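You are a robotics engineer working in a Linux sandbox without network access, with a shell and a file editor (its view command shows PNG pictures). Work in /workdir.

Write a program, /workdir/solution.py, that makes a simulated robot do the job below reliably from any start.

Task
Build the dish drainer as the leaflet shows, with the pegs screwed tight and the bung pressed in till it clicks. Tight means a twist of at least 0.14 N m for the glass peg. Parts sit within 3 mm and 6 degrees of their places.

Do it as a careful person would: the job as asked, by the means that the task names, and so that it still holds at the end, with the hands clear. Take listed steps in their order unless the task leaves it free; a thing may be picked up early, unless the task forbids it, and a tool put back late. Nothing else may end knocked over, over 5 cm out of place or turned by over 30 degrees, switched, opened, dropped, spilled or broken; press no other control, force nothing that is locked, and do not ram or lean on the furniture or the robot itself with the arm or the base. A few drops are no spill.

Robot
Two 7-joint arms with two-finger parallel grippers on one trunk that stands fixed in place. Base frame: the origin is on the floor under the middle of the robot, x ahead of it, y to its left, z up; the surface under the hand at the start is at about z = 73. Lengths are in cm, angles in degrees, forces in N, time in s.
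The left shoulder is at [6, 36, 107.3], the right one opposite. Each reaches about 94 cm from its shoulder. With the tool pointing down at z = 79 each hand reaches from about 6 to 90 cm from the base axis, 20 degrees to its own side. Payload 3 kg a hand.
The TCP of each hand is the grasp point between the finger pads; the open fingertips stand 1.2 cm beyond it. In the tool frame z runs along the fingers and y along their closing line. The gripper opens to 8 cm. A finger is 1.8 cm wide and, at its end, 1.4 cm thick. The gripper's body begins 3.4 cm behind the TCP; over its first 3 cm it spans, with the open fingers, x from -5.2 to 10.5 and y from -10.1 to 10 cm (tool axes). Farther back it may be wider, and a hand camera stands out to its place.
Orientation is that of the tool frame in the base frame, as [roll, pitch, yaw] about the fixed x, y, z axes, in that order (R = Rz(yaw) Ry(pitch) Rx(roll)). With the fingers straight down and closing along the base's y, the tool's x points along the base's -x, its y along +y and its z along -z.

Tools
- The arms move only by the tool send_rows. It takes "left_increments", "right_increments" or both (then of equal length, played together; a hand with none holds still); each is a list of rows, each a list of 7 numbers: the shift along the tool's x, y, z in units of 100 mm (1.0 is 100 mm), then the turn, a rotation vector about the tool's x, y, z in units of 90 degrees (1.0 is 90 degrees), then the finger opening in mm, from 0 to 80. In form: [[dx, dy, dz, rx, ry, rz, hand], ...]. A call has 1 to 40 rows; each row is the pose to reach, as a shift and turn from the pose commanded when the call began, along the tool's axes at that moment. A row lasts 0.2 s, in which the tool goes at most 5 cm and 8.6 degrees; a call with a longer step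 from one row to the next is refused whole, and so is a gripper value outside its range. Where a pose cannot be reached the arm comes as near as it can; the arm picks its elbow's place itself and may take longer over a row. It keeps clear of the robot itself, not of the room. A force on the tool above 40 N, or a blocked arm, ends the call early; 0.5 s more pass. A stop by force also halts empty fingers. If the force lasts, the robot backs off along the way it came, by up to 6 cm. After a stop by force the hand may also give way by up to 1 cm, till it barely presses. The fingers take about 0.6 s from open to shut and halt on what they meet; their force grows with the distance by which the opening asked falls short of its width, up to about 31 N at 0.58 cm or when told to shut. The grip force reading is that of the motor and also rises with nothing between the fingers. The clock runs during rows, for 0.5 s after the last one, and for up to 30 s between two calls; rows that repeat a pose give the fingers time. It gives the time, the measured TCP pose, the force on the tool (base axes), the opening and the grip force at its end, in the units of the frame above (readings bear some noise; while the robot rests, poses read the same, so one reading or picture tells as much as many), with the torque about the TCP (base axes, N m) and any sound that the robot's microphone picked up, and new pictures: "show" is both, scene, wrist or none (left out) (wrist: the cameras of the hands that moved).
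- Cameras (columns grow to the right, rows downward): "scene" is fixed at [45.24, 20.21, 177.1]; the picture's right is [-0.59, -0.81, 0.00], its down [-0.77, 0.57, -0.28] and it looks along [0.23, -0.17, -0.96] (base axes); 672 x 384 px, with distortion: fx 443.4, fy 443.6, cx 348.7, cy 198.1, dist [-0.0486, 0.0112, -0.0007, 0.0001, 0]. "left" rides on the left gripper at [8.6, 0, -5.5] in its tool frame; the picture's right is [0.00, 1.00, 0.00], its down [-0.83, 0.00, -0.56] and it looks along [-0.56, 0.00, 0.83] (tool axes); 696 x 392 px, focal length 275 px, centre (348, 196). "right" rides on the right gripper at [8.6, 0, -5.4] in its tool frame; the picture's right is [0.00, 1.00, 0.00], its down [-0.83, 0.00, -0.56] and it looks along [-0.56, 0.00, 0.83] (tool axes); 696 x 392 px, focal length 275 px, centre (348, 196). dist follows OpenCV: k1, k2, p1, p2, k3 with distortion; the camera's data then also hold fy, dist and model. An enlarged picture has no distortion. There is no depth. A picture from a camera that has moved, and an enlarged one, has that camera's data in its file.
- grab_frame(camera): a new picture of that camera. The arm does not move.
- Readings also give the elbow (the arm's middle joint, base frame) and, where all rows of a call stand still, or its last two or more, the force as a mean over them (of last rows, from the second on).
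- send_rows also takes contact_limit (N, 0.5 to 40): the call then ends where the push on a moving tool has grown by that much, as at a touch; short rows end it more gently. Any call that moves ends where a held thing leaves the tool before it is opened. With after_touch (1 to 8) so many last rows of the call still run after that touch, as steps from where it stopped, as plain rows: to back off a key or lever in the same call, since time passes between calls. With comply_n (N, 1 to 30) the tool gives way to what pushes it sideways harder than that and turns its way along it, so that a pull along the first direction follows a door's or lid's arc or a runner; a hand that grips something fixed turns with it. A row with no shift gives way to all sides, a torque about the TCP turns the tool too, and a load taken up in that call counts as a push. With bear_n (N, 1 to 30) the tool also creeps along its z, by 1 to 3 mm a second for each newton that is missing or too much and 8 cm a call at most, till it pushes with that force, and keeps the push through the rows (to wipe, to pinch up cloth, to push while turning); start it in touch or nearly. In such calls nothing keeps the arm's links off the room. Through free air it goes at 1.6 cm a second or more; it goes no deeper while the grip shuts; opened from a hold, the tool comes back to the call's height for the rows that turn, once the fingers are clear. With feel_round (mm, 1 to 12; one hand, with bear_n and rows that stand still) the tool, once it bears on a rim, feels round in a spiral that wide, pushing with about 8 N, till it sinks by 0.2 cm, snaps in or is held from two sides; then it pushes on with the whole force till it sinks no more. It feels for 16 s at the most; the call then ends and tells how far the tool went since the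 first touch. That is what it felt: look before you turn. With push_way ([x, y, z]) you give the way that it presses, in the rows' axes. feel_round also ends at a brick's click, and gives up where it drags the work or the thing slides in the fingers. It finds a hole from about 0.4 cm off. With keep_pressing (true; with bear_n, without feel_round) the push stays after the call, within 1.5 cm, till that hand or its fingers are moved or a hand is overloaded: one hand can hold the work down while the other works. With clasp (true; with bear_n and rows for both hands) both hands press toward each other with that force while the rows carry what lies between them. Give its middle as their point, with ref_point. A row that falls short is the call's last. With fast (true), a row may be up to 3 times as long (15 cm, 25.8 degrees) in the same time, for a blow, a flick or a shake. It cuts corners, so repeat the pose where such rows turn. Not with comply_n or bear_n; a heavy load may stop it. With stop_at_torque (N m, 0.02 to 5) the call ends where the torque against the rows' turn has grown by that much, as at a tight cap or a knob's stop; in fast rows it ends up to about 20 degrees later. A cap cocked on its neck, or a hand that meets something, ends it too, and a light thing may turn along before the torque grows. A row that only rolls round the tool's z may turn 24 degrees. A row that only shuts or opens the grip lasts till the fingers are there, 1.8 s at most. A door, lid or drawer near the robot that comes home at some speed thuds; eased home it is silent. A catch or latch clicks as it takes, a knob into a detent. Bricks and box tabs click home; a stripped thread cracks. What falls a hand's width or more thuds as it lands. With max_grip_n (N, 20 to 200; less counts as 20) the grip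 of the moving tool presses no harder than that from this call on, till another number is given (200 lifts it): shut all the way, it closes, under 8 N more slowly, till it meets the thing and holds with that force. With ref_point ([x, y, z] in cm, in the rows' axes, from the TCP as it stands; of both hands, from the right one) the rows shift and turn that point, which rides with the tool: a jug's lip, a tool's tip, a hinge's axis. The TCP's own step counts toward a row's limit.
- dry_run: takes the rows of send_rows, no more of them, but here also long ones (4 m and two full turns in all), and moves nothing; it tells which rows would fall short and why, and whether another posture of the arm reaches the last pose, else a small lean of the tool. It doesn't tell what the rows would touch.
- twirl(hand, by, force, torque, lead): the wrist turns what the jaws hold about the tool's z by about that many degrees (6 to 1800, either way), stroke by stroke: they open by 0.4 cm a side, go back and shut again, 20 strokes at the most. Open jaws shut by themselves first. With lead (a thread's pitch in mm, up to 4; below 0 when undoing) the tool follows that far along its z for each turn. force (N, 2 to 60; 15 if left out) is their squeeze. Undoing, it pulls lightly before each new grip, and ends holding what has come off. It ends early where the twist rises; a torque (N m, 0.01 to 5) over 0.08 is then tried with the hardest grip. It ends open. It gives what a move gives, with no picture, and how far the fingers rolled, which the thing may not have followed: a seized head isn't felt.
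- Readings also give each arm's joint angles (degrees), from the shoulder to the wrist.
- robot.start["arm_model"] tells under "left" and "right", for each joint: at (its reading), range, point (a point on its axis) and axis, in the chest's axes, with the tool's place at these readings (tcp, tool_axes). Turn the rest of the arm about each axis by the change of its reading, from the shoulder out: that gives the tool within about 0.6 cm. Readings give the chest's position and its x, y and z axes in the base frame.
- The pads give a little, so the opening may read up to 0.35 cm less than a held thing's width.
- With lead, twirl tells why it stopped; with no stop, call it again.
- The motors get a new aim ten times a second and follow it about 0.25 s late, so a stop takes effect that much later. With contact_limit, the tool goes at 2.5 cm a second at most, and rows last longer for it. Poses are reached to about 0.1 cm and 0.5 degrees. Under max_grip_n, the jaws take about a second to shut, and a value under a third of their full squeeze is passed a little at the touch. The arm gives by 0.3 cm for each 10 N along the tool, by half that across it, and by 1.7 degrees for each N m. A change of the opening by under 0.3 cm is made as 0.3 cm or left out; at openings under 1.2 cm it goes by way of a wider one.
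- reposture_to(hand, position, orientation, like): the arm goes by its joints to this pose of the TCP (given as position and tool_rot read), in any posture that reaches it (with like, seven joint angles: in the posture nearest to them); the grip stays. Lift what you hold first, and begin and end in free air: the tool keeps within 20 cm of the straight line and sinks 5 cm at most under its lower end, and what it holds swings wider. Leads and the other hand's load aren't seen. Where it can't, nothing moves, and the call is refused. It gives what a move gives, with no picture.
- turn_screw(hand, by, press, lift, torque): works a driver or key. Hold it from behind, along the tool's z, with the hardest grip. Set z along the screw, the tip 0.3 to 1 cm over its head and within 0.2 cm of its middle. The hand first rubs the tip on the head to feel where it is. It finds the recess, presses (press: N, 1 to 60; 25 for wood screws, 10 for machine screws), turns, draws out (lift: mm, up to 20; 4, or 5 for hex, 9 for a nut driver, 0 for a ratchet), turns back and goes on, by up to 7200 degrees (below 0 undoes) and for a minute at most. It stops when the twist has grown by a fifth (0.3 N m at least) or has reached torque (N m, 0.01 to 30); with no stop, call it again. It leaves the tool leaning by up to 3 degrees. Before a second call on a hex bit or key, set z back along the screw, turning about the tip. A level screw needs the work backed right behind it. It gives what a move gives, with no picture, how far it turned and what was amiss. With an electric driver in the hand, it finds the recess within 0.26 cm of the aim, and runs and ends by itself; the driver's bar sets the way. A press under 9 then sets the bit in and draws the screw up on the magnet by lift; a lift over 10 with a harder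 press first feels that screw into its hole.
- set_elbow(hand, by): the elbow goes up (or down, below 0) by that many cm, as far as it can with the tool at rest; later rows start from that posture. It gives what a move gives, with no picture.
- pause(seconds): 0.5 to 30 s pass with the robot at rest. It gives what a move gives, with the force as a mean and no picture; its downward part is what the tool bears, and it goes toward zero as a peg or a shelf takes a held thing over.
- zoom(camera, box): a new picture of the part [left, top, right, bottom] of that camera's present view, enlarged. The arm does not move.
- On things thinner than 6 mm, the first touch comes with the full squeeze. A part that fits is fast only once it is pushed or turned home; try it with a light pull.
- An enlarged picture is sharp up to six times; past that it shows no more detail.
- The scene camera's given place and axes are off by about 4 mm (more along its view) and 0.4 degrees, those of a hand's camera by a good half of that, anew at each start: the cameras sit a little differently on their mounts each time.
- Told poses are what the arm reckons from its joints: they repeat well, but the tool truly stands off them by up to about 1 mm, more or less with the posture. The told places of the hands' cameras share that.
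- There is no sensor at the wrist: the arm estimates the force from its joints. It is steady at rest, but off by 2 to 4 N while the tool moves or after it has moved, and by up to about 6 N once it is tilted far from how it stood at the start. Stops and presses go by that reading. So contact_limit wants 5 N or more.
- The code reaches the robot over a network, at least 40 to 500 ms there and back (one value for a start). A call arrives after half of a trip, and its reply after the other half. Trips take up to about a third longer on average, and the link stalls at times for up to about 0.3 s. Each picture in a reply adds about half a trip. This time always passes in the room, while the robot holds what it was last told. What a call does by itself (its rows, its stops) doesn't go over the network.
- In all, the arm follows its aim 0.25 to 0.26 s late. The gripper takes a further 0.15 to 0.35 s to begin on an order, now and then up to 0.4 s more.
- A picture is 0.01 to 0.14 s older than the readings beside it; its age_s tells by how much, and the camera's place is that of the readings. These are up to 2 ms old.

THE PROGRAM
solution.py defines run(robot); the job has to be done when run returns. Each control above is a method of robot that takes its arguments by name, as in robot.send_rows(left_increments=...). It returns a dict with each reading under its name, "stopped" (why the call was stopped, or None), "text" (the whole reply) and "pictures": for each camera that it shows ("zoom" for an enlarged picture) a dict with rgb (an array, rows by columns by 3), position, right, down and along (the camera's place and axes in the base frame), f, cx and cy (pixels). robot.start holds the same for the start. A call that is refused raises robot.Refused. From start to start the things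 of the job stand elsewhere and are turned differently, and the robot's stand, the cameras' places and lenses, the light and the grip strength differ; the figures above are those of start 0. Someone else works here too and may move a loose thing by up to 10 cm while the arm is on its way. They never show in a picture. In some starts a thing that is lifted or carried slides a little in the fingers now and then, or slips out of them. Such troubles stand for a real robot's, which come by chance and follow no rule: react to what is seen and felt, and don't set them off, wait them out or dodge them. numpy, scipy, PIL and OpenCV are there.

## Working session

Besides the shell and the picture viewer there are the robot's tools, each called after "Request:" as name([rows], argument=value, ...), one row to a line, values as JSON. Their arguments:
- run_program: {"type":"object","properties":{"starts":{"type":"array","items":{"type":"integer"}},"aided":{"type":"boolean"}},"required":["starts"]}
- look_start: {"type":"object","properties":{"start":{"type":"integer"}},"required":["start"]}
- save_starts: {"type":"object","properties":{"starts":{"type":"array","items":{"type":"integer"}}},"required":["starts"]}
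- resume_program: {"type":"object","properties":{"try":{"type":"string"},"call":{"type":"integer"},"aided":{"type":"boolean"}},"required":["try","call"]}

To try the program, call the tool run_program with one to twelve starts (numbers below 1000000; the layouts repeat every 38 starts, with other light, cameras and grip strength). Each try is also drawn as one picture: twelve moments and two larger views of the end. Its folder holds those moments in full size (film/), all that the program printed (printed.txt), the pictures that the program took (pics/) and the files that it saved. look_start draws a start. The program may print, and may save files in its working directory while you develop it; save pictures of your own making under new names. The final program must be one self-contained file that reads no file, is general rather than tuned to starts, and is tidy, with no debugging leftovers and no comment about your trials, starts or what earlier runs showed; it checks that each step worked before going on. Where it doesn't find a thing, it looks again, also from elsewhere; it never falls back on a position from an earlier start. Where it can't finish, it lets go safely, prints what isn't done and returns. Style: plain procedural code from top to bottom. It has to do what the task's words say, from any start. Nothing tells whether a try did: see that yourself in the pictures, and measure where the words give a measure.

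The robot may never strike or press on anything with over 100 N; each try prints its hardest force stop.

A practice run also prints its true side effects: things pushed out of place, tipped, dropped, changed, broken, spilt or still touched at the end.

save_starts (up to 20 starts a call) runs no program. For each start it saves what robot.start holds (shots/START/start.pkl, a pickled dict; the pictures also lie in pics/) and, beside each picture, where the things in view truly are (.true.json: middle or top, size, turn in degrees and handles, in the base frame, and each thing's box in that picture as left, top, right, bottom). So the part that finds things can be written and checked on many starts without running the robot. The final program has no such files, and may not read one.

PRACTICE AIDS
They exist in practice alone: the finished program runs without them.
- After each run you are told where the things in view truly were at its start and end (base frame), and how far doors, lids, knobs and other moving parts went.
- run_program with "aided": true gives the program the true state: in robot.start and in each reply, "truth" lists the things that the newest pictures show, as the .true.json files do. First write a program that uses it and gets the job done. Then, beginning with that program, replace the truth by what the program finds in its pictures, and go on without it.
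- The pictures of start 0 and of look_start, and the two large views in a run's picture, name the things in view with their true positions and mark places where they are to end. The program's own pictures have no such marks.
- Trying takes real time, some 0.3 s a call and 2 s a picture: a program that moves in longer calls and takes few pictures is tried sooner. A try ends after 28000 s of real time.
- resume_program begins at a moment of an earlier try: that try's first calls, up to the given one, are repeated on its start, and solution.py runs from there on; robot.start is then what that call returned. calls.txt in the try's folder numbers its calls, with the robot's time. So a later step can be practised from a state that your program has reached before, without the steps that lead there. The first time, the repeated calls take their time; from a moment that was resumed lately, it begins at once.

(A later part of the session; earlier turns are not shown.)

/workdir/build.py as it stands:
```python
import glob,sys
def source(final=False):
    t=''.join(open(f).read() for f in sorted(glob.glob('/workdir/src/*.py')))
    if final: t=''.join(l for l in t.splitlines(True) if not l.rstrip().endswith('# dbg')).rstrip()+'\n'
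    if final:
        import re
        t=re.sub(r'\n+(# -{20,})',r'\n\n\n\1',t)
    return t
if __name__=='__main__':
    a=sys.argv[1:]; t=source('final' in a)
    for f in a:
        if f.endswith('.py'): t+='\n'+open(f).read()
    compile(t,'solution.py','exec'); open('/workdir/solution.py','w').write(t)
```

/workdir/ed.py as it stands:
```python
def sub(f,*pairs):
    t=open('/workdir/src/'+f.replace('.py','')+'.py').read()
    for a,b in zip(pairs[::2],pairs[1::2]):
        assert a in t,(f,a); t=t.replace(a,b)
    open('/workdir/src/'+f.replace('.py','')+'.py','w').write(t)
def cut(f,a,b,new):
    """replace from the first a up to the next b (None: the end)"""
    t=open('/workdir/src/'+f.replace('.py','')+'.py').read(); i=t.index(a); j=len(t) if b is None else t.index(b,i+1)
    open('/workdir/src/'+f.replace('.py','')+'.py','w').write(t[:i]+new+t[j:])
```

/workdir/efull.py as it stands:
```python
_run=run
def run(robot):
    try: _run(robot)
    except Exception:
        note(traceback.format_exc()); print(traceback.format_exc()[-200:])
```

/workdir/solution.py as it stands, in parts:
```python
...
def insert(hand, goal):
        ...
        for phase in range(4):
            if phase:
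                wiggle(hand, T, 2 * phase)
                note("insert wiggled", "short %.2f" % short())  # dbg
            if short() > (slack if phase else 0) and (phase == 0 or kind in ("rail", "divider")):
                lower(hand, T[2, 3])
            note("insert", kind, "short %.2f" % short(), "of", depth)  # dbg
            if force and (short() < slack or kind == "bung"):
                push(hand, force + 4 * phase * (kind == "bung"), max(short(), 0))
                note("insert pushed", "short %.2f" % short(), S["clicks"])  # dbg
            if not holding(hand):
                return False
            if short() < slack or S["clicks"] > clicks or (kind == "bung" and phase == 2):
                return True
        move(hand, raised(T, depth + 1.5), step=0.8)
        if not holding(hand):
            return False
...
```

```bash
cd /workdir && for s in 257 259 284 228; do echo == $s; grep -n "twirl\|STEP [2-5]\|insert peg\|in place peg\|wiggled" runs/024_start$s/log.txt | sed 's/q \[[^]]*\]//' | cut -c1-260; done
```

```text
== 257
109:156.0 #77 insert wiggled short -0.00
156:206.5 #108 insert wiggled short 0.23
203:251.1 #139 insert peg short -0.09 of 0.5
204:315.9 #140    l 0 [77.1   1.4  85.55] y130 t1 e [0. 0. 0.] [0. 0. 0.] F [ 0.8 -0.6 -0.4] T [ 0.18  0.24 -0.08] w 2.85  twirl fingers rolled: 1100.0 | strokes: 7
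205:380.6 #141    l 0 [76.75  1.66 85.59] y140 t0 e [0. 0. 0.] [0. 0. 0.] F [ 0.8 -0.4 -0.5] T [ 0.16  0.16 -0.26] w 2.88  twirl fingers rolled: 710.0 | strokes: 6
206:440.7 #142    l 0 [76.74  1.75 85.75] y105 t0 e [0. 0. 0.] [0. 0. 0.] F [ 1.5  0.1 -0.9] T [ 0.17  0.37 -0.15] w 2.83  twirl fingers rolled: 193.0 | strokes: 9
207:515.9 #143    l 0 [76.55  1.68 85.98] y167 t0 e [0. 0. 0.] [0. 0. 0.] F [ 0.6  0.3 -0.1] T [ 0.    0.39 -0.07] w 2.83  twirl fingers rolled: 414.0 | strokes: 8
212:518.6 #146 in place peg q0.72 [ 0.    0.   -0.3  -0.17 -0.02  0.01]
221:539.3 #154    l 0 [76.52  1.68 85.06] y-39 t0 e [0. 0. 0.] [0. 0. 0.] F [ 0.9 -1.1  0. ] T [ 0.25  0.59 -0.13] w 2.85  twirl fingers rolled: 2.0 | strokes: 2 | stopped: the twist at the wrist rose to the torque asked for
224:542.0 #156 STEP 2 peg
261:580.7 #183 insert peg short -0.15 of 0.5
262:643.8 #184    l 0 [76.95 22.11 85.4 ] y134 t1 e [0. 0. 0.] [0. 0. 0.] F [ 0.5  1.1 -1.4] T [ 0.08  0.33 -0.13] w 2.85  twirl fingers rolled: 1110.0 | strokes: 7
263:698.0 #185    l 0 [76.96 22.09 85.51] y-83 t1 e [0. 0. 0.] [0. 0. 0.] F [ 1.  -0.6 -0.4] T [ 0.17  0.31 -0.09] w 2.85  twirl fingers rolled: 396.0 | strokes: 6 | stopped: the twist at the wrist rose to the torque asked for
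268:700.7 #188 STEP 3 peg
287:718.7 #200 insert peg short -0.20 of 0.5
288:780.6 #201    r 0 [65.56  1.69 84.95] y-92 t1 e [0. 0. 0.] [0. 0. 0.] F [0.4 0.  1.5] T [-0.19 -0.06 -0.09] w 2.88  twirl fingers rolled: 1020.0 | strokes: 7
289:833.1 #202    r 0 [65.51  1.57 84.86] y67 t1 e [0. 0. 0.] [0. 0. 0.] F [1.7 1.6 1.4] T [-0.16  0.08 -0.13] w 2.85  twirl fingers rolled: 415.0 | strokes: 6 | stopped: the twist at the wrist rose to the torque asked for
294:836.1 #205 STEP 4 peg
332:874.2 #233 insert peg short -0.20 of 0.5
333:936.7 #234    l 0 [65.79 22.28 85.33] y123 t0 e [0. 0. 0.] [0. 0. 0.] F [0.5 0.8 0.8] T [ 0.16  0.2  -0.08] w 2.83  twirl fingers rolled: 1120.0 | strokes: 7
334:972.9 #235    l 0 [65.85 22.32 85.24] y179 t0 e [0. 0. 0.] [0. 0. 0.] F [-1.2  0.4 -1.1] T [ 0.11  0.15 -0.09] w 2.83  twirl fingers rolled: 324.0 | strokes: 4 | stopped: the twist at the wrist rose to the torque asked for
339:975.8 #238 STEP 5 peg
569:1203.5 #373 insert wiggled short 0.59
== 259
184:308.3 #132 insert wiggled short 0.19
215:343.4 #150 insert wiggled short 0.13
246:369.4 #166 insert peg short -0.14 of 0.5
247:432.6 #167    r 0 [77.01 -3.11 86.61] y-90 t0 e [0. 0. 0.] [0. 0. 0.] F [ 3.  -1.2  1. ] T [0.11 0.25 0.07] w 2.81  twirl fingers rolled: 1020.0 | strokes: 7
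248:498.8 #168    r 0 [77.04 -3.22 86.65] y-79 t1 e [0. 0. 0.] [0. 0. 0.] F [ 1.  -0.5  1. ] T [0.06 0.09 0.02] w 2.71  twirl fingers rolled: 890.0 | strokes: 6
249:565.4 #169    r 0 [77.12 -3.31 86.66] y-26 t0 e [0. 0. 0.] [0. 0. 0.] F [ 1.  -1.7  0.5] T [0.19 0.1  0.06] w 2.81  twirl fingers rolled: 608.0 | strokes: 7
250:627.6 #170    r 0 [77.17 -3.34 86.8 ] y-25 t1 e [0. 0. 0.] [0. 0. 0.] F [1.1 0.9 1.2] T [-0.03  0.18  0.08] w 2.64  twirl fingers rolled: 418.0 | strokes: 7
255:630.8 #173 in place peg q0.79 [-0.01  0.   -0.25 -0.29 -0.21  0.  ]
263:652.7 #180    r 0 [77.13 -3.28 85.15] y8 t0 e [0. 0. 0.] [0. 0. 0.] F [ 0.1 -2.   1.9] T [0.25 0.03 0.  ] w 2.87  twirl fingers rolled: 22.0 | strokes: 2 | stopped: the twist at the wrist rose to the torque asked for
266:656.0 #182 STEP 2 peg
285:678.1 #194 insert peg short -0.14 of 0.5
286:742.1 #195    l 0 [77.14 17.29 85.1 ] y135 t0 e [0. 0. 0.] [0. 0. 0.] F [-2.8  0.8  0.3] T [ 0.06 -0.38 -0.1 ] w 2.84  twirl fingers rolled: 1110.0 | strokes: 7
287:786.7 #196    l 0 [77.12 17.33 85.01] y-103 t0 e [0. 0. 0.] [0. 0. 0.] F [-4.2  0.9  1.1] T [ 0.27 -0.59 -0.29] w 2.87  twirl fingers rolled: 312.0 | strokes: 5 | stopped: the twist at the wrist rose to the torque asked for
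292:789.9 #199 STEP 3 peg
312:812.5 #212 insert peg short 0.36 of 0.5
315:819.2 #214 insert wiggled short -0.17
316:819.2 #214 insert peg short -0.17 of 0.5
317:882.0 #215    r 0 [66.27 -3.29 85.25] y-90 t1 e [0. 0. 0.] [0. 0. 0.] F [-1.  -1.4 -0.4] T [ 0.16 -0.01  0.09] w 2.87  twirl fingers rolled: 1020.0 | strokes: 7
318:929.0 #216    r 0 [66.29 -3.28 85.26] y54 t1 e [0. 0. 0.] [0. 0. 0.] F [ 1.8 -0.2  0.5] T [ 0.03  0.25 -0.08] w 2.87  twirl fingers rolled: 428.0 | strokes: 5 | stopped: the twist at the wrist rose to the torque asked for
323:932.4 #219 STEP 4 peg
360:976.2 #245 insert peg short -0.13 of 0.5
361:1040.3 #246    l 0 [66.13 17.3  85.18] y125 t1 e [0. 0. 0.] [0. 0. 0.] F [-2.4 -0.2  0.5] T [ 0.08 -0.18 -0.1 ] w 2.84  twirl fingers rolled: 1120.0 | strokes: 7
362:1083.6 #247    l 0 [66.09 17.3  85.12] y-162 t1 e [0. 0. 0.] [0. 0. 0.] F [-0.8  1.8  1. ] T [-0.08 -0.09 -0.1 ] w 2.81  twirl fingers rolled: 312.0 | strokes: 5 | stopped: the twist at the wrist rose to the torque asked for
367:1086.8 #250 STEP 5 peg
623:1361.2 #396 insert wiggled short 5.20
== 284
81:140.7 #53 insert wiggled short 0.18
157:260.1 #108 insert wiggled short -0.05
184:287.3 #123 insert peg short -0.16 of 0.5
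185:350.9 #124    r 0 [ 72.27 -13.38  85.26] y-106 t0 e [0. 0. 0.] [0. 0. 0.] F [-1.   0.   0.7] T [ 0.02 -0.03 -0.06] w 2.88  twirl fingers rolled: 1020.0 | strokes: 7
186:397.0 #125    r 0 [ 72.32 -13.42  85.1 ] y49 t0 e [0. 0. 0.] [0. 0. 0.] F [-0.3  1.   0.2] T [-0.16 -0.05 -0.1 ] w 2.88  twirl fingers rolled: 415.0 | strokes: 5 | stopped: the twist at the wrist rose to the torque asked for
191:400.3 #128 STEP 2 peg
208:419.9 #138 insert peg short -0.15 of 0.5
209:482.4 #139    r 0 [72.49  7.23 85.25] y-70 t1 e [0. 0. 0.] [0. 0. 0.] F [ 0.1  0.  -0.2] T [ 0.17  0.04 -0.06] w 2.88  twirl fingers rolled: 1000.0 | strokes: 7
210:530.9 #140    r 0 [72.44  7.18 85.25] y19 t1 e [0. 0. 0.] [0. 0. 0.] F [-1.3  1.3 -1.2] T [-0.18 -0.09 -0.15] w 2.85  twirl fingers rolled: 492.0 | strokes: 5 | stopped: the twist at the wrist rose to the torque asked for
215:534.2 #143 STEP 3 peg
233:554.4 #154 insert peg short -0.07 of 0.5
234:617.4 #155    r 0 [ 61.47 -13.24  85.48] y-111 t0 e [0. 0. 0.] [0. 0. 0.] F [-0.3 -0.6  0. ] T [-0.13 -0.08 -0.04] w 2.85  twirl fingers rolled: 1040.0 | strokes: 7
235:682.1 #156    r 0 [ 61.4  -13.35  85.22] y98 t1 e [0. 0. 0.] [0. 0. 0.] F [0.9 1.5 0.4] T [-0.12  0.02 -0.11] w 2.83  twirl fingers rolled: 569.0 | strokes: 7 | stopped: the twist at the wrist rose to the torque asked for
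240:685.7 #159 STEP 4 peg
259:706.3 #169 insert peg short 0.29 of 0.5
260:768.7 #170    r 0 [61.64  7.25 85.67] y-86 t0 e [0. 0. 0.] [0. 0. 0.] F [-2.1 -1.6  0.1] T [ 0.11 -0.29 -0.04] w 2.85  twirl fingers rolled: 1030.0 | strokes: 7
261:840.8 #171    r 0 [61.64  7.23 85.59] y36 t1 e [0. 0. 0.] [0. 0. 0.] F [-0.6  0.6 -1.1] T [ 0.   -0.11 -0.26] w 2.85  twirl fingers rolled: 779.0 | strokes: 7
262:881.0 #172    r 0 [61.55  7.33 85.62] y-180 t1 e [0. 0. 0.] [0. 0. 0.] F [ 0.9 -0.1 -3.2] T [ 0.01  0.04 -0.05] w 2.88  twirl fingers rolled: 205.0 | strokes: 5 | stopped: the twist at the wrist rose to the torque asked for
267:884.6 #175 STEP 5 peg
565:1285.3 #368 insert wiggled short 0.67
== 228
81:123.8 #53 insert wiggled short -0.08
112:156.5 #71 insert wiggled short 0.00
141:181.4 #88 insert peg short -0.11 of 0.5
142:242.5 #89    r 0 [77.23 -8.17 85.31] y-85 t0 e [0. 0. 0.] [0. 0. 0.] F [-0.2  0.7  0.1] T [-0.06  0.01  0.05] w 2.85  twirl fingers rolled: 1000.0 | strokes: 7
143:287.2 #90    r 0 [77.27 -8.16 85.24] y52 t1 e [0. 0. 0.] [0. 0. 0.] F [0.4 0.3 0.2] T [0.   0.08 0.16] w 2.84  twirl fingers rolled: 440.0 | strokes: 5 | stopped: the twist at the wrist rose to the torque asked for
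148:290.1 #93 STEP 2 peg
185:329.4 #118 insert peg short 0.47 of 0.5
188:335.8 #120 insert wiggled short -0.03
189:335.8 #120 insert peg short -0.03 of 0.5
190:398.1 #121    l 0 [77.33 12.38 85.23] y135 t0 e [0. 0. 0.] [0. 0. 0.] F [ 0.3 -1.2 -0.6] T [ 0.07 -0.02 -0.02] w 2.84  twirl fingers rolled: 1110.0 | strokes: 7
191:433.2 #122    l 0 [77.34 12.42 85.19] y-163 t0 e [0. 0. 0.] [0. 0. 0.] F [ 0.5 -1.6 -1.5] T [ 0.11 -0.07 -0.14] w 2.85  twirl fingers rolled: 312.0 | strokes: 4 | stopped: the twist at the wrist rose to the torque asked for
196:436.3 #125 STEP 3 peg
216:456.5 #138 insert peg short 0.21 of 0.5
217:518.3 #139    r 0 [66.36 -8.27 85.67] y-101 t0 e [0. 0. 0.] [0. 0. 0.] F [-0.3  0.9  0.6] T [ 0.   -0.11  0.1 ] w 2.87  twirl fingers rolled: 1030.0 | strokes: 7
218:574.4 #140    r 0 [66.36 -8.42 85.53] y84 t0 e [0. 0. 0.] [0. 0. 0.] F [-0.1  1.9  0.1] T [-0.1  -0.12  0.19] w 2.86  twirl fingers rolled: 595.0 | strokes: 6 | stopped: the twist at the wrist rose to the torque asked for
223:577.3 #143 STEP 4 peg
242:596.5 #155 insert peg short -0.12 of 0.5
243:657.8 #156    r 0 [66.39 12.28 85.25] y-65 t1 e [0. 0. 0.] [0. 0. 0.] F [ 0.1  1.2 -0.8] T [ 0.04  0.01 -0.02] w 2.88  twirl fingers rolled: 1010.0 | strokes: 7
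244:702.4 #157    r 0 [66.47 12.39 85.2 ] y82 t1 e [0. 0. 0.] [0. 0. 0.] F [ 0.5  0.7 -0.4] T [-0.04  0.06  0.07] w 2.85  twirl fingers rolled: 441.0 | strokes: 5 | stopped: the twist at the wrist rose to the torque asked for
249:705.2 #160 STEP 5 peg
```

```bash
cd /workdir && for s in 252 254 256 284; do echo == $s; grep -n "LOST\|STEP\|leg \|find \|hang\|drag\|clear way" runs/024_start$s/log.txt | grep -A7 LOST | cut -c1-200; done
```

```text
== 252
247:771.9 #158 LOST hoop stopped in row 10 (left hand): the held thing left the tool; the commanded pose is now the measured one
255:783.5 #165 find hoop 1.47 [77.04 -2.61 75.97] [ 0.51 -0.86 -0.05] yaw 31.7
263:798.2 #172 find hoop 1.75 [77.04 -2.59 75.99] [ 0.5  -0.86 -0.05] yaw 31.4
264:798.2 #172 leg holder left 5.4 True [ 57.05  25.24  82.35   0.     0.    -0.   -83.28] [ 41.5   -6.54  81.35  -0.    -0.     0.   -89.98]
278:827.5 #184    l 5 [41.55 -6.54 81.46] y-90 t0 e [ 0.03 -0.02  0.28] [-0.5 -0.1 -0.2] F [0.5 1.2 0.6] T [-0.15  0.14 -0.06] w 5.58 q [ 43  26   7 126  -6  28 -35  21  21 132] contact=6 stopped in r
281:830.9 #186 leg hoop right 19.0 True [78.87 -5.88 76.87 -7.16 -9.33  0.   35.55] [ 41.92  -6.75  83.19  11.4   22.66  -0.   182.43]
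298:861.7 #200    r 6 [41.86 -6.6  82.76] y-175 t26 e [0.09 0.01 0.21] [-0.3  0.   0.3] F [ 1.6 -0.2 -0.1] T [ 0.23  0.15 -0.17] w 0.5 q [  -9   24   41  135    9   41 -159   25  -34  134] contact=6 s
302:898.4 #204 leg hoop left 4.6 True [41.5  -6.54 82.5   0.   -0.    0.    0.02] [ 66.3  -10.14  84.71  -0.    -0.     0.    -0.13]
== 254
72:114.4 #48 LOST rail stopped in row 13 (right hand): the held thing left the tool; the commanded pose is now the measured one
79:120.4 #54 find rail 2.10 [54.11 -1.33 73.98] [ 0. -0.  1.] yaw 82.2
86:135.2 #60 find rail 2.33 [54.13 -1.31 73.98] [ 0. -0.  1.] yaw 82.1
87:135.2 #60 leg rail left 6.5 True [ 53.92  -2.8   74.48   0.     0.    -0.   -97.85] [ 77.04   5.45  77.08  -0.     0.     0.   -90.05]
94:153.8 #66    l 7 [53.77 -2.89 76.2 ] y-98 t0 e [ 0.07 -0.03  1.7 ] [ 0.1  0.1 -0.1] F [ 0.4  0.  -1.2] T [ 0.16 -0.05  0.04] w 3.58 q [ 20  42  19 109 -24  32 -43  30  24 125] contact=8 stopped in 
105:168.5 #76 find rail 2.04 [54.17  7.98 73.98] [0. 0. 1.] yaw 82.9
114:188.7 #84 find rail 2.26 [54.01  7.99 73.98] [-0. -0.  1.] yaw -96.8
115:188.7 #84 leg rail left 6.7 True [ 54.01   7.99  74.48   0.    -0.     0.   -96.82] [ 77.04   6.95  77.08  -0.     0.     0.   -90.05]
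--
278:582.7 #192 LOST peg stopped in row 4 (right hand): the held thing left the tool; the commanded pose is now the measured one
286:590.5 #199 find peg 1.64 [ 72.74 -30.15  78.  ] [-0.  0.  1.] yaw 165.5
295:603.4 #207 find peg 2.04 [ 72.73 -30.12  78.04] [-0.   -0.01  1.  ] yaw 164.6
296:603.4 #207 leg peg right 4.1 True [ 72.72 -30.14  81.24   0.41  -0.13   0.    -0.4 ] [65.79 -3.8  85.52 -0.   -0.    0.   29.92]
319:732.8 #223 STEP 4 peg
321:732.8 #223 leg peg right 8.5 False [ 61.1  -30.11  81.19  -0.08   7.     0.    -0.81] [ 51.56 -12.51  80.48  -3.75   6.5    0.    30.  ]
340:751.6 #236 leg peg left 4.0 True [ 51.53 -12.52  80.48  -0.    -0.     0.   -45.  ] [ 66.04  16.5   85.52  -0.    -0.     0.   -15.01]
366:882.5 #255 STEP 5 peg
== 256
438:840.5 #277 LOST hoop stopped in row 4 (left hand): the held thing left the tool; the commanded pose is now the measured one
445:846.9 #283 find hoop 1.58 [79.37 25.11 78.86] [ 0. -0.  1.] yaw 180.0
453:857.2 #290 find hoop 1.50 [79.37 25.1  78.88] [ 0. -0.  1.] yaw -0.5
454:857.2 #290 leg hoop left 4.5 True [79.37 25.1  83.16  0.    0.   -0.   -0.49] [71.24 13.02 84.7  -0.    0.    0.    0.63]
468:873.5 #300    l 15 [71.41 12.96 86.42] y1 t1 e [ 0.09 -0.03  2.08] [-0.  0.  0.] F [1.4 0.6 0.2] T [-0.08  0.29 -0.12] w 0.47 q [ 13  40   8  92  -7  48  25  31  29 126] contact=7 stopped in row 5
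474:881.4 #303    l 8 [71.37 12.94 84.97] y1 t1 e [ 0.   -0.04  0.93] [-0.  0.  0.] F [2.  0.1 0.1] T [-0.13  0.29 -0.02] w 0.47 q [ 13  41   8  93  -7  46  25  32  29 126] contact=10 stopped in row 6
490:887.7 #309 STEP 10 hoop
502:899.9 #319 find bung 2.13 [ 80.67 -38.19  73.88] [-0.01 -0.02 -1.  ] yaw 50.7
== 284
102:162.9 #65 LOST rail stopped in row 4 (right hand): the held thing left the tool; the commanded pose is now the measured one
110:172.9 #72 find rail 2.12 [ 68.58 -33.37  75.02] [-0.  0.  1.] yaw 179.7
118:192.9 #79 find rail 2.33 [ 68.59 -33.33  75.02] [-0. -0.  1.] yaw 179.8
119:192.9 #79 leg rail right 18.1 False [ 77.67 -33.37  75.81   0.03   7.5   -0.    -0.24] [46.53  2.53 74.81 -7.5   0.    0.   90.  ]
134:226.5 #91 leg rail left 5.9 True [ 46.53  -6.55  74.52  -0.     0.     0.   -90.  ] [ 61.36  -2.85  77.13   0.     0.    -0.   -90.07]
153:253.3 #106    l 24 [61.21 -3.06 79.14] y-90 t0 e [ 0.04 -0.01  2.37] [0.  0.  0.1] F [ 0.5 -1.9  0.4] T [0.28 0.11 0.27] w 2.17 q [ 28  45   8  96  -8  40 -50  30  22 124] contact=7 stopped in row
159:262.4 #109    l 7 [61.2  -3.07 77.12] y-90 t0 e [0.01 0.02 0.8 ] [0. 0. 0.] F [ 1.5 -2.7  0.6] T [0.16 0.15 0.09] w 2.17 q [ 28  47   8  95  -9  38 -50  31  21 123] contact=12 stopped in row 7 (le
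166:265.7 #112 STEP 1 rail
--
592:1322.3 #385 LOST holder stopped in row 5 (left hand): the held thing left the tool; the commanded pose is now the measured one
600:1331.2 #392 find holder 2.09 [50.73 19.58 78.29] [-0.18  0.    0.98] yaw -14.8
607:1345.6 #398 find holder 2.04 [50.77 19.61 78.31] [-0.18  0.    0.98] yaw 164.5
608:1345.6 #398 leg holder right 7.4 True [ 51.53  19.22  82.44   1.84  -3.15   0.   164.88] [ 68.32 -18.53  83.03  -0.05  -7.5    0.    -0.42]
627:1384.3 #413    r 8 [ 68.2  -18.21  84.07] y1 t11 e [-0.04  0.08  0.4 ] [-0.   0.1 -0. ] F [0.  0.  1.9] T [-0.04 -0.01 -0.1 ] w 5.58 q [ 47  37 -31 112  22  28   5  26 -21 128] contact=7 stopped i
633:1392.0 #417    r 4 [ 68.08 -18.37  83.03] y-0 t7 e [-0.05  0.03  0.46] [ 0.1 -0.2 -0.3] F [-1.9 -4.6 -0.4] T [-0.08 -0.27 -0.3 ] w 5.58 q [ 42  37 -26 110  25  31   0  27 -22 128] contact=7 stoppe
640:1395.3 #420 STEP 12 holder
642:1395.3 #420 leg divider right 4.4 True [59.23 16.24 84.22  0.    0.   -0.   -0.11] [ 69.74 -18.4   85.23  -0.    -0.     0.    -0.45]
```

```bash
cd /workdir && cat runs/02[1-4]_*/log.txt | grep -o "heard: [a-z ,]*" | sort | uniq -c; ls runs/024_start257; head -5 runs/024_start257/calls.txt; grep -c . runs/024_start257/printed.txt; grep -i "thud" runs/024_*/log.txt | cut -c1-140
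```

```text
     36 heard: snap 
      1 heard: thud 
calls.txt
cp_ready.pkl
cp_s0.pkl
cp_s1.pkl
cp_s10.pkl
cp_s11.pkl
cp_s12.pkl
cp_s13.pkl
cp_s2.pkl
cp_s3.pkl
cp_s4.pkl
cp_s5.pkl
cp_s6.pkl
cp_s7.pkl
cp_s8.pkl
cp_s9.pkl
d0003.jpg
d0017.jpg
d0019.jpg
d0022.jpg
d0037.jpg
d0039.jpg
d0041.jpg
d0049.jpg
d0052.jpg
d0058.jpg
d0067.jpg
d0073.jpg
d0081.jpg
d0085.jpg
d0091.jpg
d0098.jpg
d0104.jpg
d0112.jpg
d0115.jpg
d0121.jpg
d0130.jpg
d0137.jpg
d0146.jpg
d0149.jpg
d0160.jpg
d0166.jpg
d0175.jpg
d0181.jpg
d0188.jpg
d0192.jpg
d0198.jpg
d0205.jpg
d0208.jpg
d0214.jpg
d0223.jpg
d0230.jpg
d0238.jpg
d0242.jpg
d0248.jpg
d0255.jpg
d0257.jpg
d0259.jpg
d0265.jpg
d0273.jpg
d0275.jpg
d0277.jpg
d0283.jpg
d0290.jpg
d0292.jpg
d0301.jpg
d0303.jpg
d0309.jpg
d0317.jpg
d0319.jpg
d0321.jpg
d0327.jpg
d0336.jpg
d0338.jpg
d0347.jpg
d0350.jpg
d0352.jpg
d0357.jpg
d0360.jpg
d0368.jpg
d0377.jpg
d0388.jpg
d0394.jpg
d0405.jpg
d0408.jpg
d0414.jpg
d0419.jpg
d0421.jpg
film
film.png
log.txt
pics
printed.txt
solution.py
1 1.6 s send_rows
2 3.2 s send_rows
3 3.3 s zoom
4 5.1 s send_rows
5 6.8 s send_rows
1
```

View /workdir/runs/024_start257/film.png

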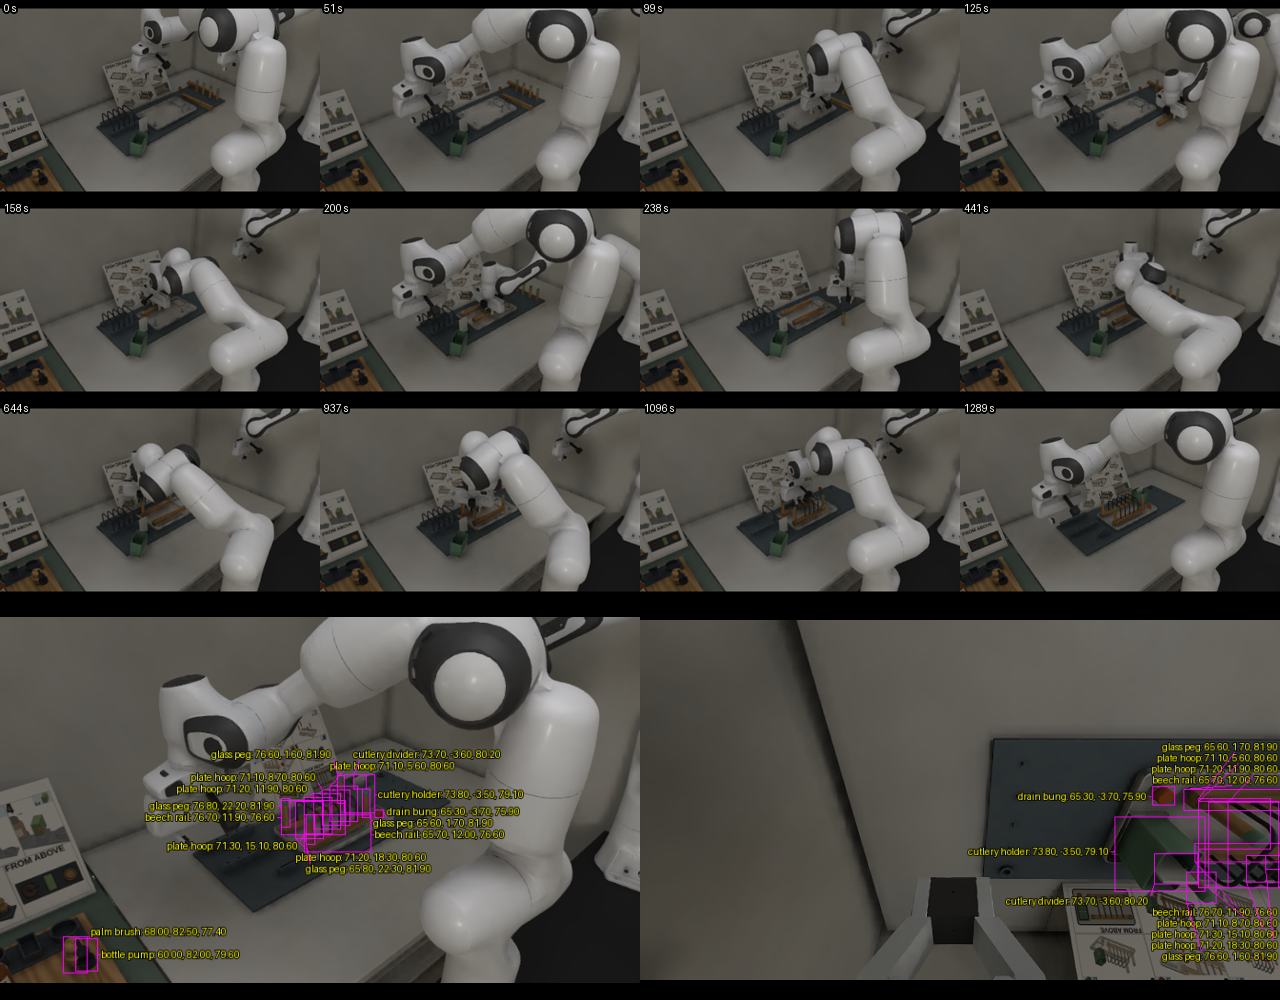

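```bash
cd /workdir && python3 - <<'E'
from ed import *
sub('70_fit','force + 4 * phase * (kind == "bung")','force + 3 * phase * (kind == "bung")')
E
rm -rf src_024 && cp -r src src_024 && timeout 500 python3 mock.py 3 efull.py 2>&1 | tail -2; python3 build.py final && python3 lint.py | grep -v shadows; wc -l solution.py; grep -n -i "dbg\|note(\|open(\|pickle\|truth\|told(" solution.py; grep -n "#" solution.py | grep -v "# ---" | cut -c1-170; cp solution.py final_a.py
```

```text
The dish drainer is built.
sim 656 s, calls 349, cpu 27 s strained rows: 0
unused globals ['run']
4+ blank lines 0 | words []
['base', 'board', 'bung', 'clicks', 'focal', 'grips', 'held', 'holder', 'hoop', 'mapped', 'mount', 'opening', 'parts', 'reply', 'robot', 'shoulder', 'told_mount', 'white']
1905 solution.py
14:S = {}  # the robot, its last readings and what is known of the things on the table
70:DOWN = turn("y", 180)  # the tool pointing down, its camera on the robot's side
96:# A part's frame has z up as it is fitted, and its origin in the middle of its underside. The base's frame
97:# has x toward the leaflet and y toward the hoops; its origin lies on the parts board. The board's frame is
98:# where the base stood at first.
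132:    # the pins on which the pegs stand
134:    # the leaflet, which leans back, and the wall
153:# rests: the turns from upright in which the part stays put; twins: how many turns about z look alike
175:# places on a finger's pad, as x and z in the tool's frame; with TIP the fingertips go down till they touch
179:# Where a part may be gripped: the point between the pads, the closing line, the part's width there, the fingers'
180:# opening, their widest slant about the closing line, the places on the pad that may serve, and the grip's cost.
181:X, Y, Z = turn("z", 90), np.eye(4), turn("x", 90)  # closing lines, as the turns that bring the part's y onto them
228:# hue of each material against white, as log red/green and log blue/green, and the spread of each
277:    if material == "green":  # it pales where it is brightly lit
289:        if material == "dark":  # a rod is darker than what lies on both sides of it, a shadow is not
388:            if material == "white":  # it shows against the board, not against the table
489:# where a hand waits: ahead of the robot, aside of the board's middle, above it
561:    for back in (0, 20.7):  # it keeps off the other hand's waiting place
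643:HAND_BOXES = [  # body, clamp, camera (two), its stalk, flange; in the tool's frame
901:        if kind == "rail":  # or a pose that bridges two rails would seem as good
915:    if material == "pale":  # it shows against the board, not against the table or the base
1105:        # views from different sides disagree a little about the place, so each is also fitted by itself
1120:    if kind == "rail" and best is not None:  # its four long sides differ only in their holes
1182:BACK = shift(0, 0, -3.0)  # the last stretch, along the fingers
1237:    rests = {"rail": KIT["rail"]["rests"][:1 if part["pose"][2, 2] > 0.7 else 4],  # to roll it, it is stood on end
1239:             "bung": [turn("y", tilt) for tilt in (0, 10, 90, 105)]}.get(kind, [])  # a tilted bung settles by itself
1245:    if kind == "divider" and abs(part["pose"][2, 2]) < 0.7:  # with its top over the board's edge it can be taken aslant
1270:    if goal is not None:  # a peg is turned by the wrist, a hoop is set in with its bar deep between the pads
1375:    if part["kind"] == "hoop":  # it comes to rest between the fingers before they open wide
1462:        S["reply"] = S["robot"].pause(seconds=30)  # till it has stopped swinging
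1527:            elif reading(leg["hand"], "width") > part["width"] + 0.08:  # it sits askew between the pads
1536:# how deep each part goes into its place, how far short of that it may seem to stay, and the push that ends it
1539:THREAD, PITCH = 0.4, 0.1  # a peg's travel on its stud, in all and in one turn
1540:TIGHT = 0.14  # in N m; more than this is asked of the wrist, whose twist is only an estimate
1769:                if not follow_base(snap(hand), []):  # the twist may have shifted it
1837:    S["board"] = S["base"] = shift(70, 0, 74)  # the middle of the area that is searched
1899:    except Exception as error:  # be it a refused call or anything else, the hands have to let go safely
```

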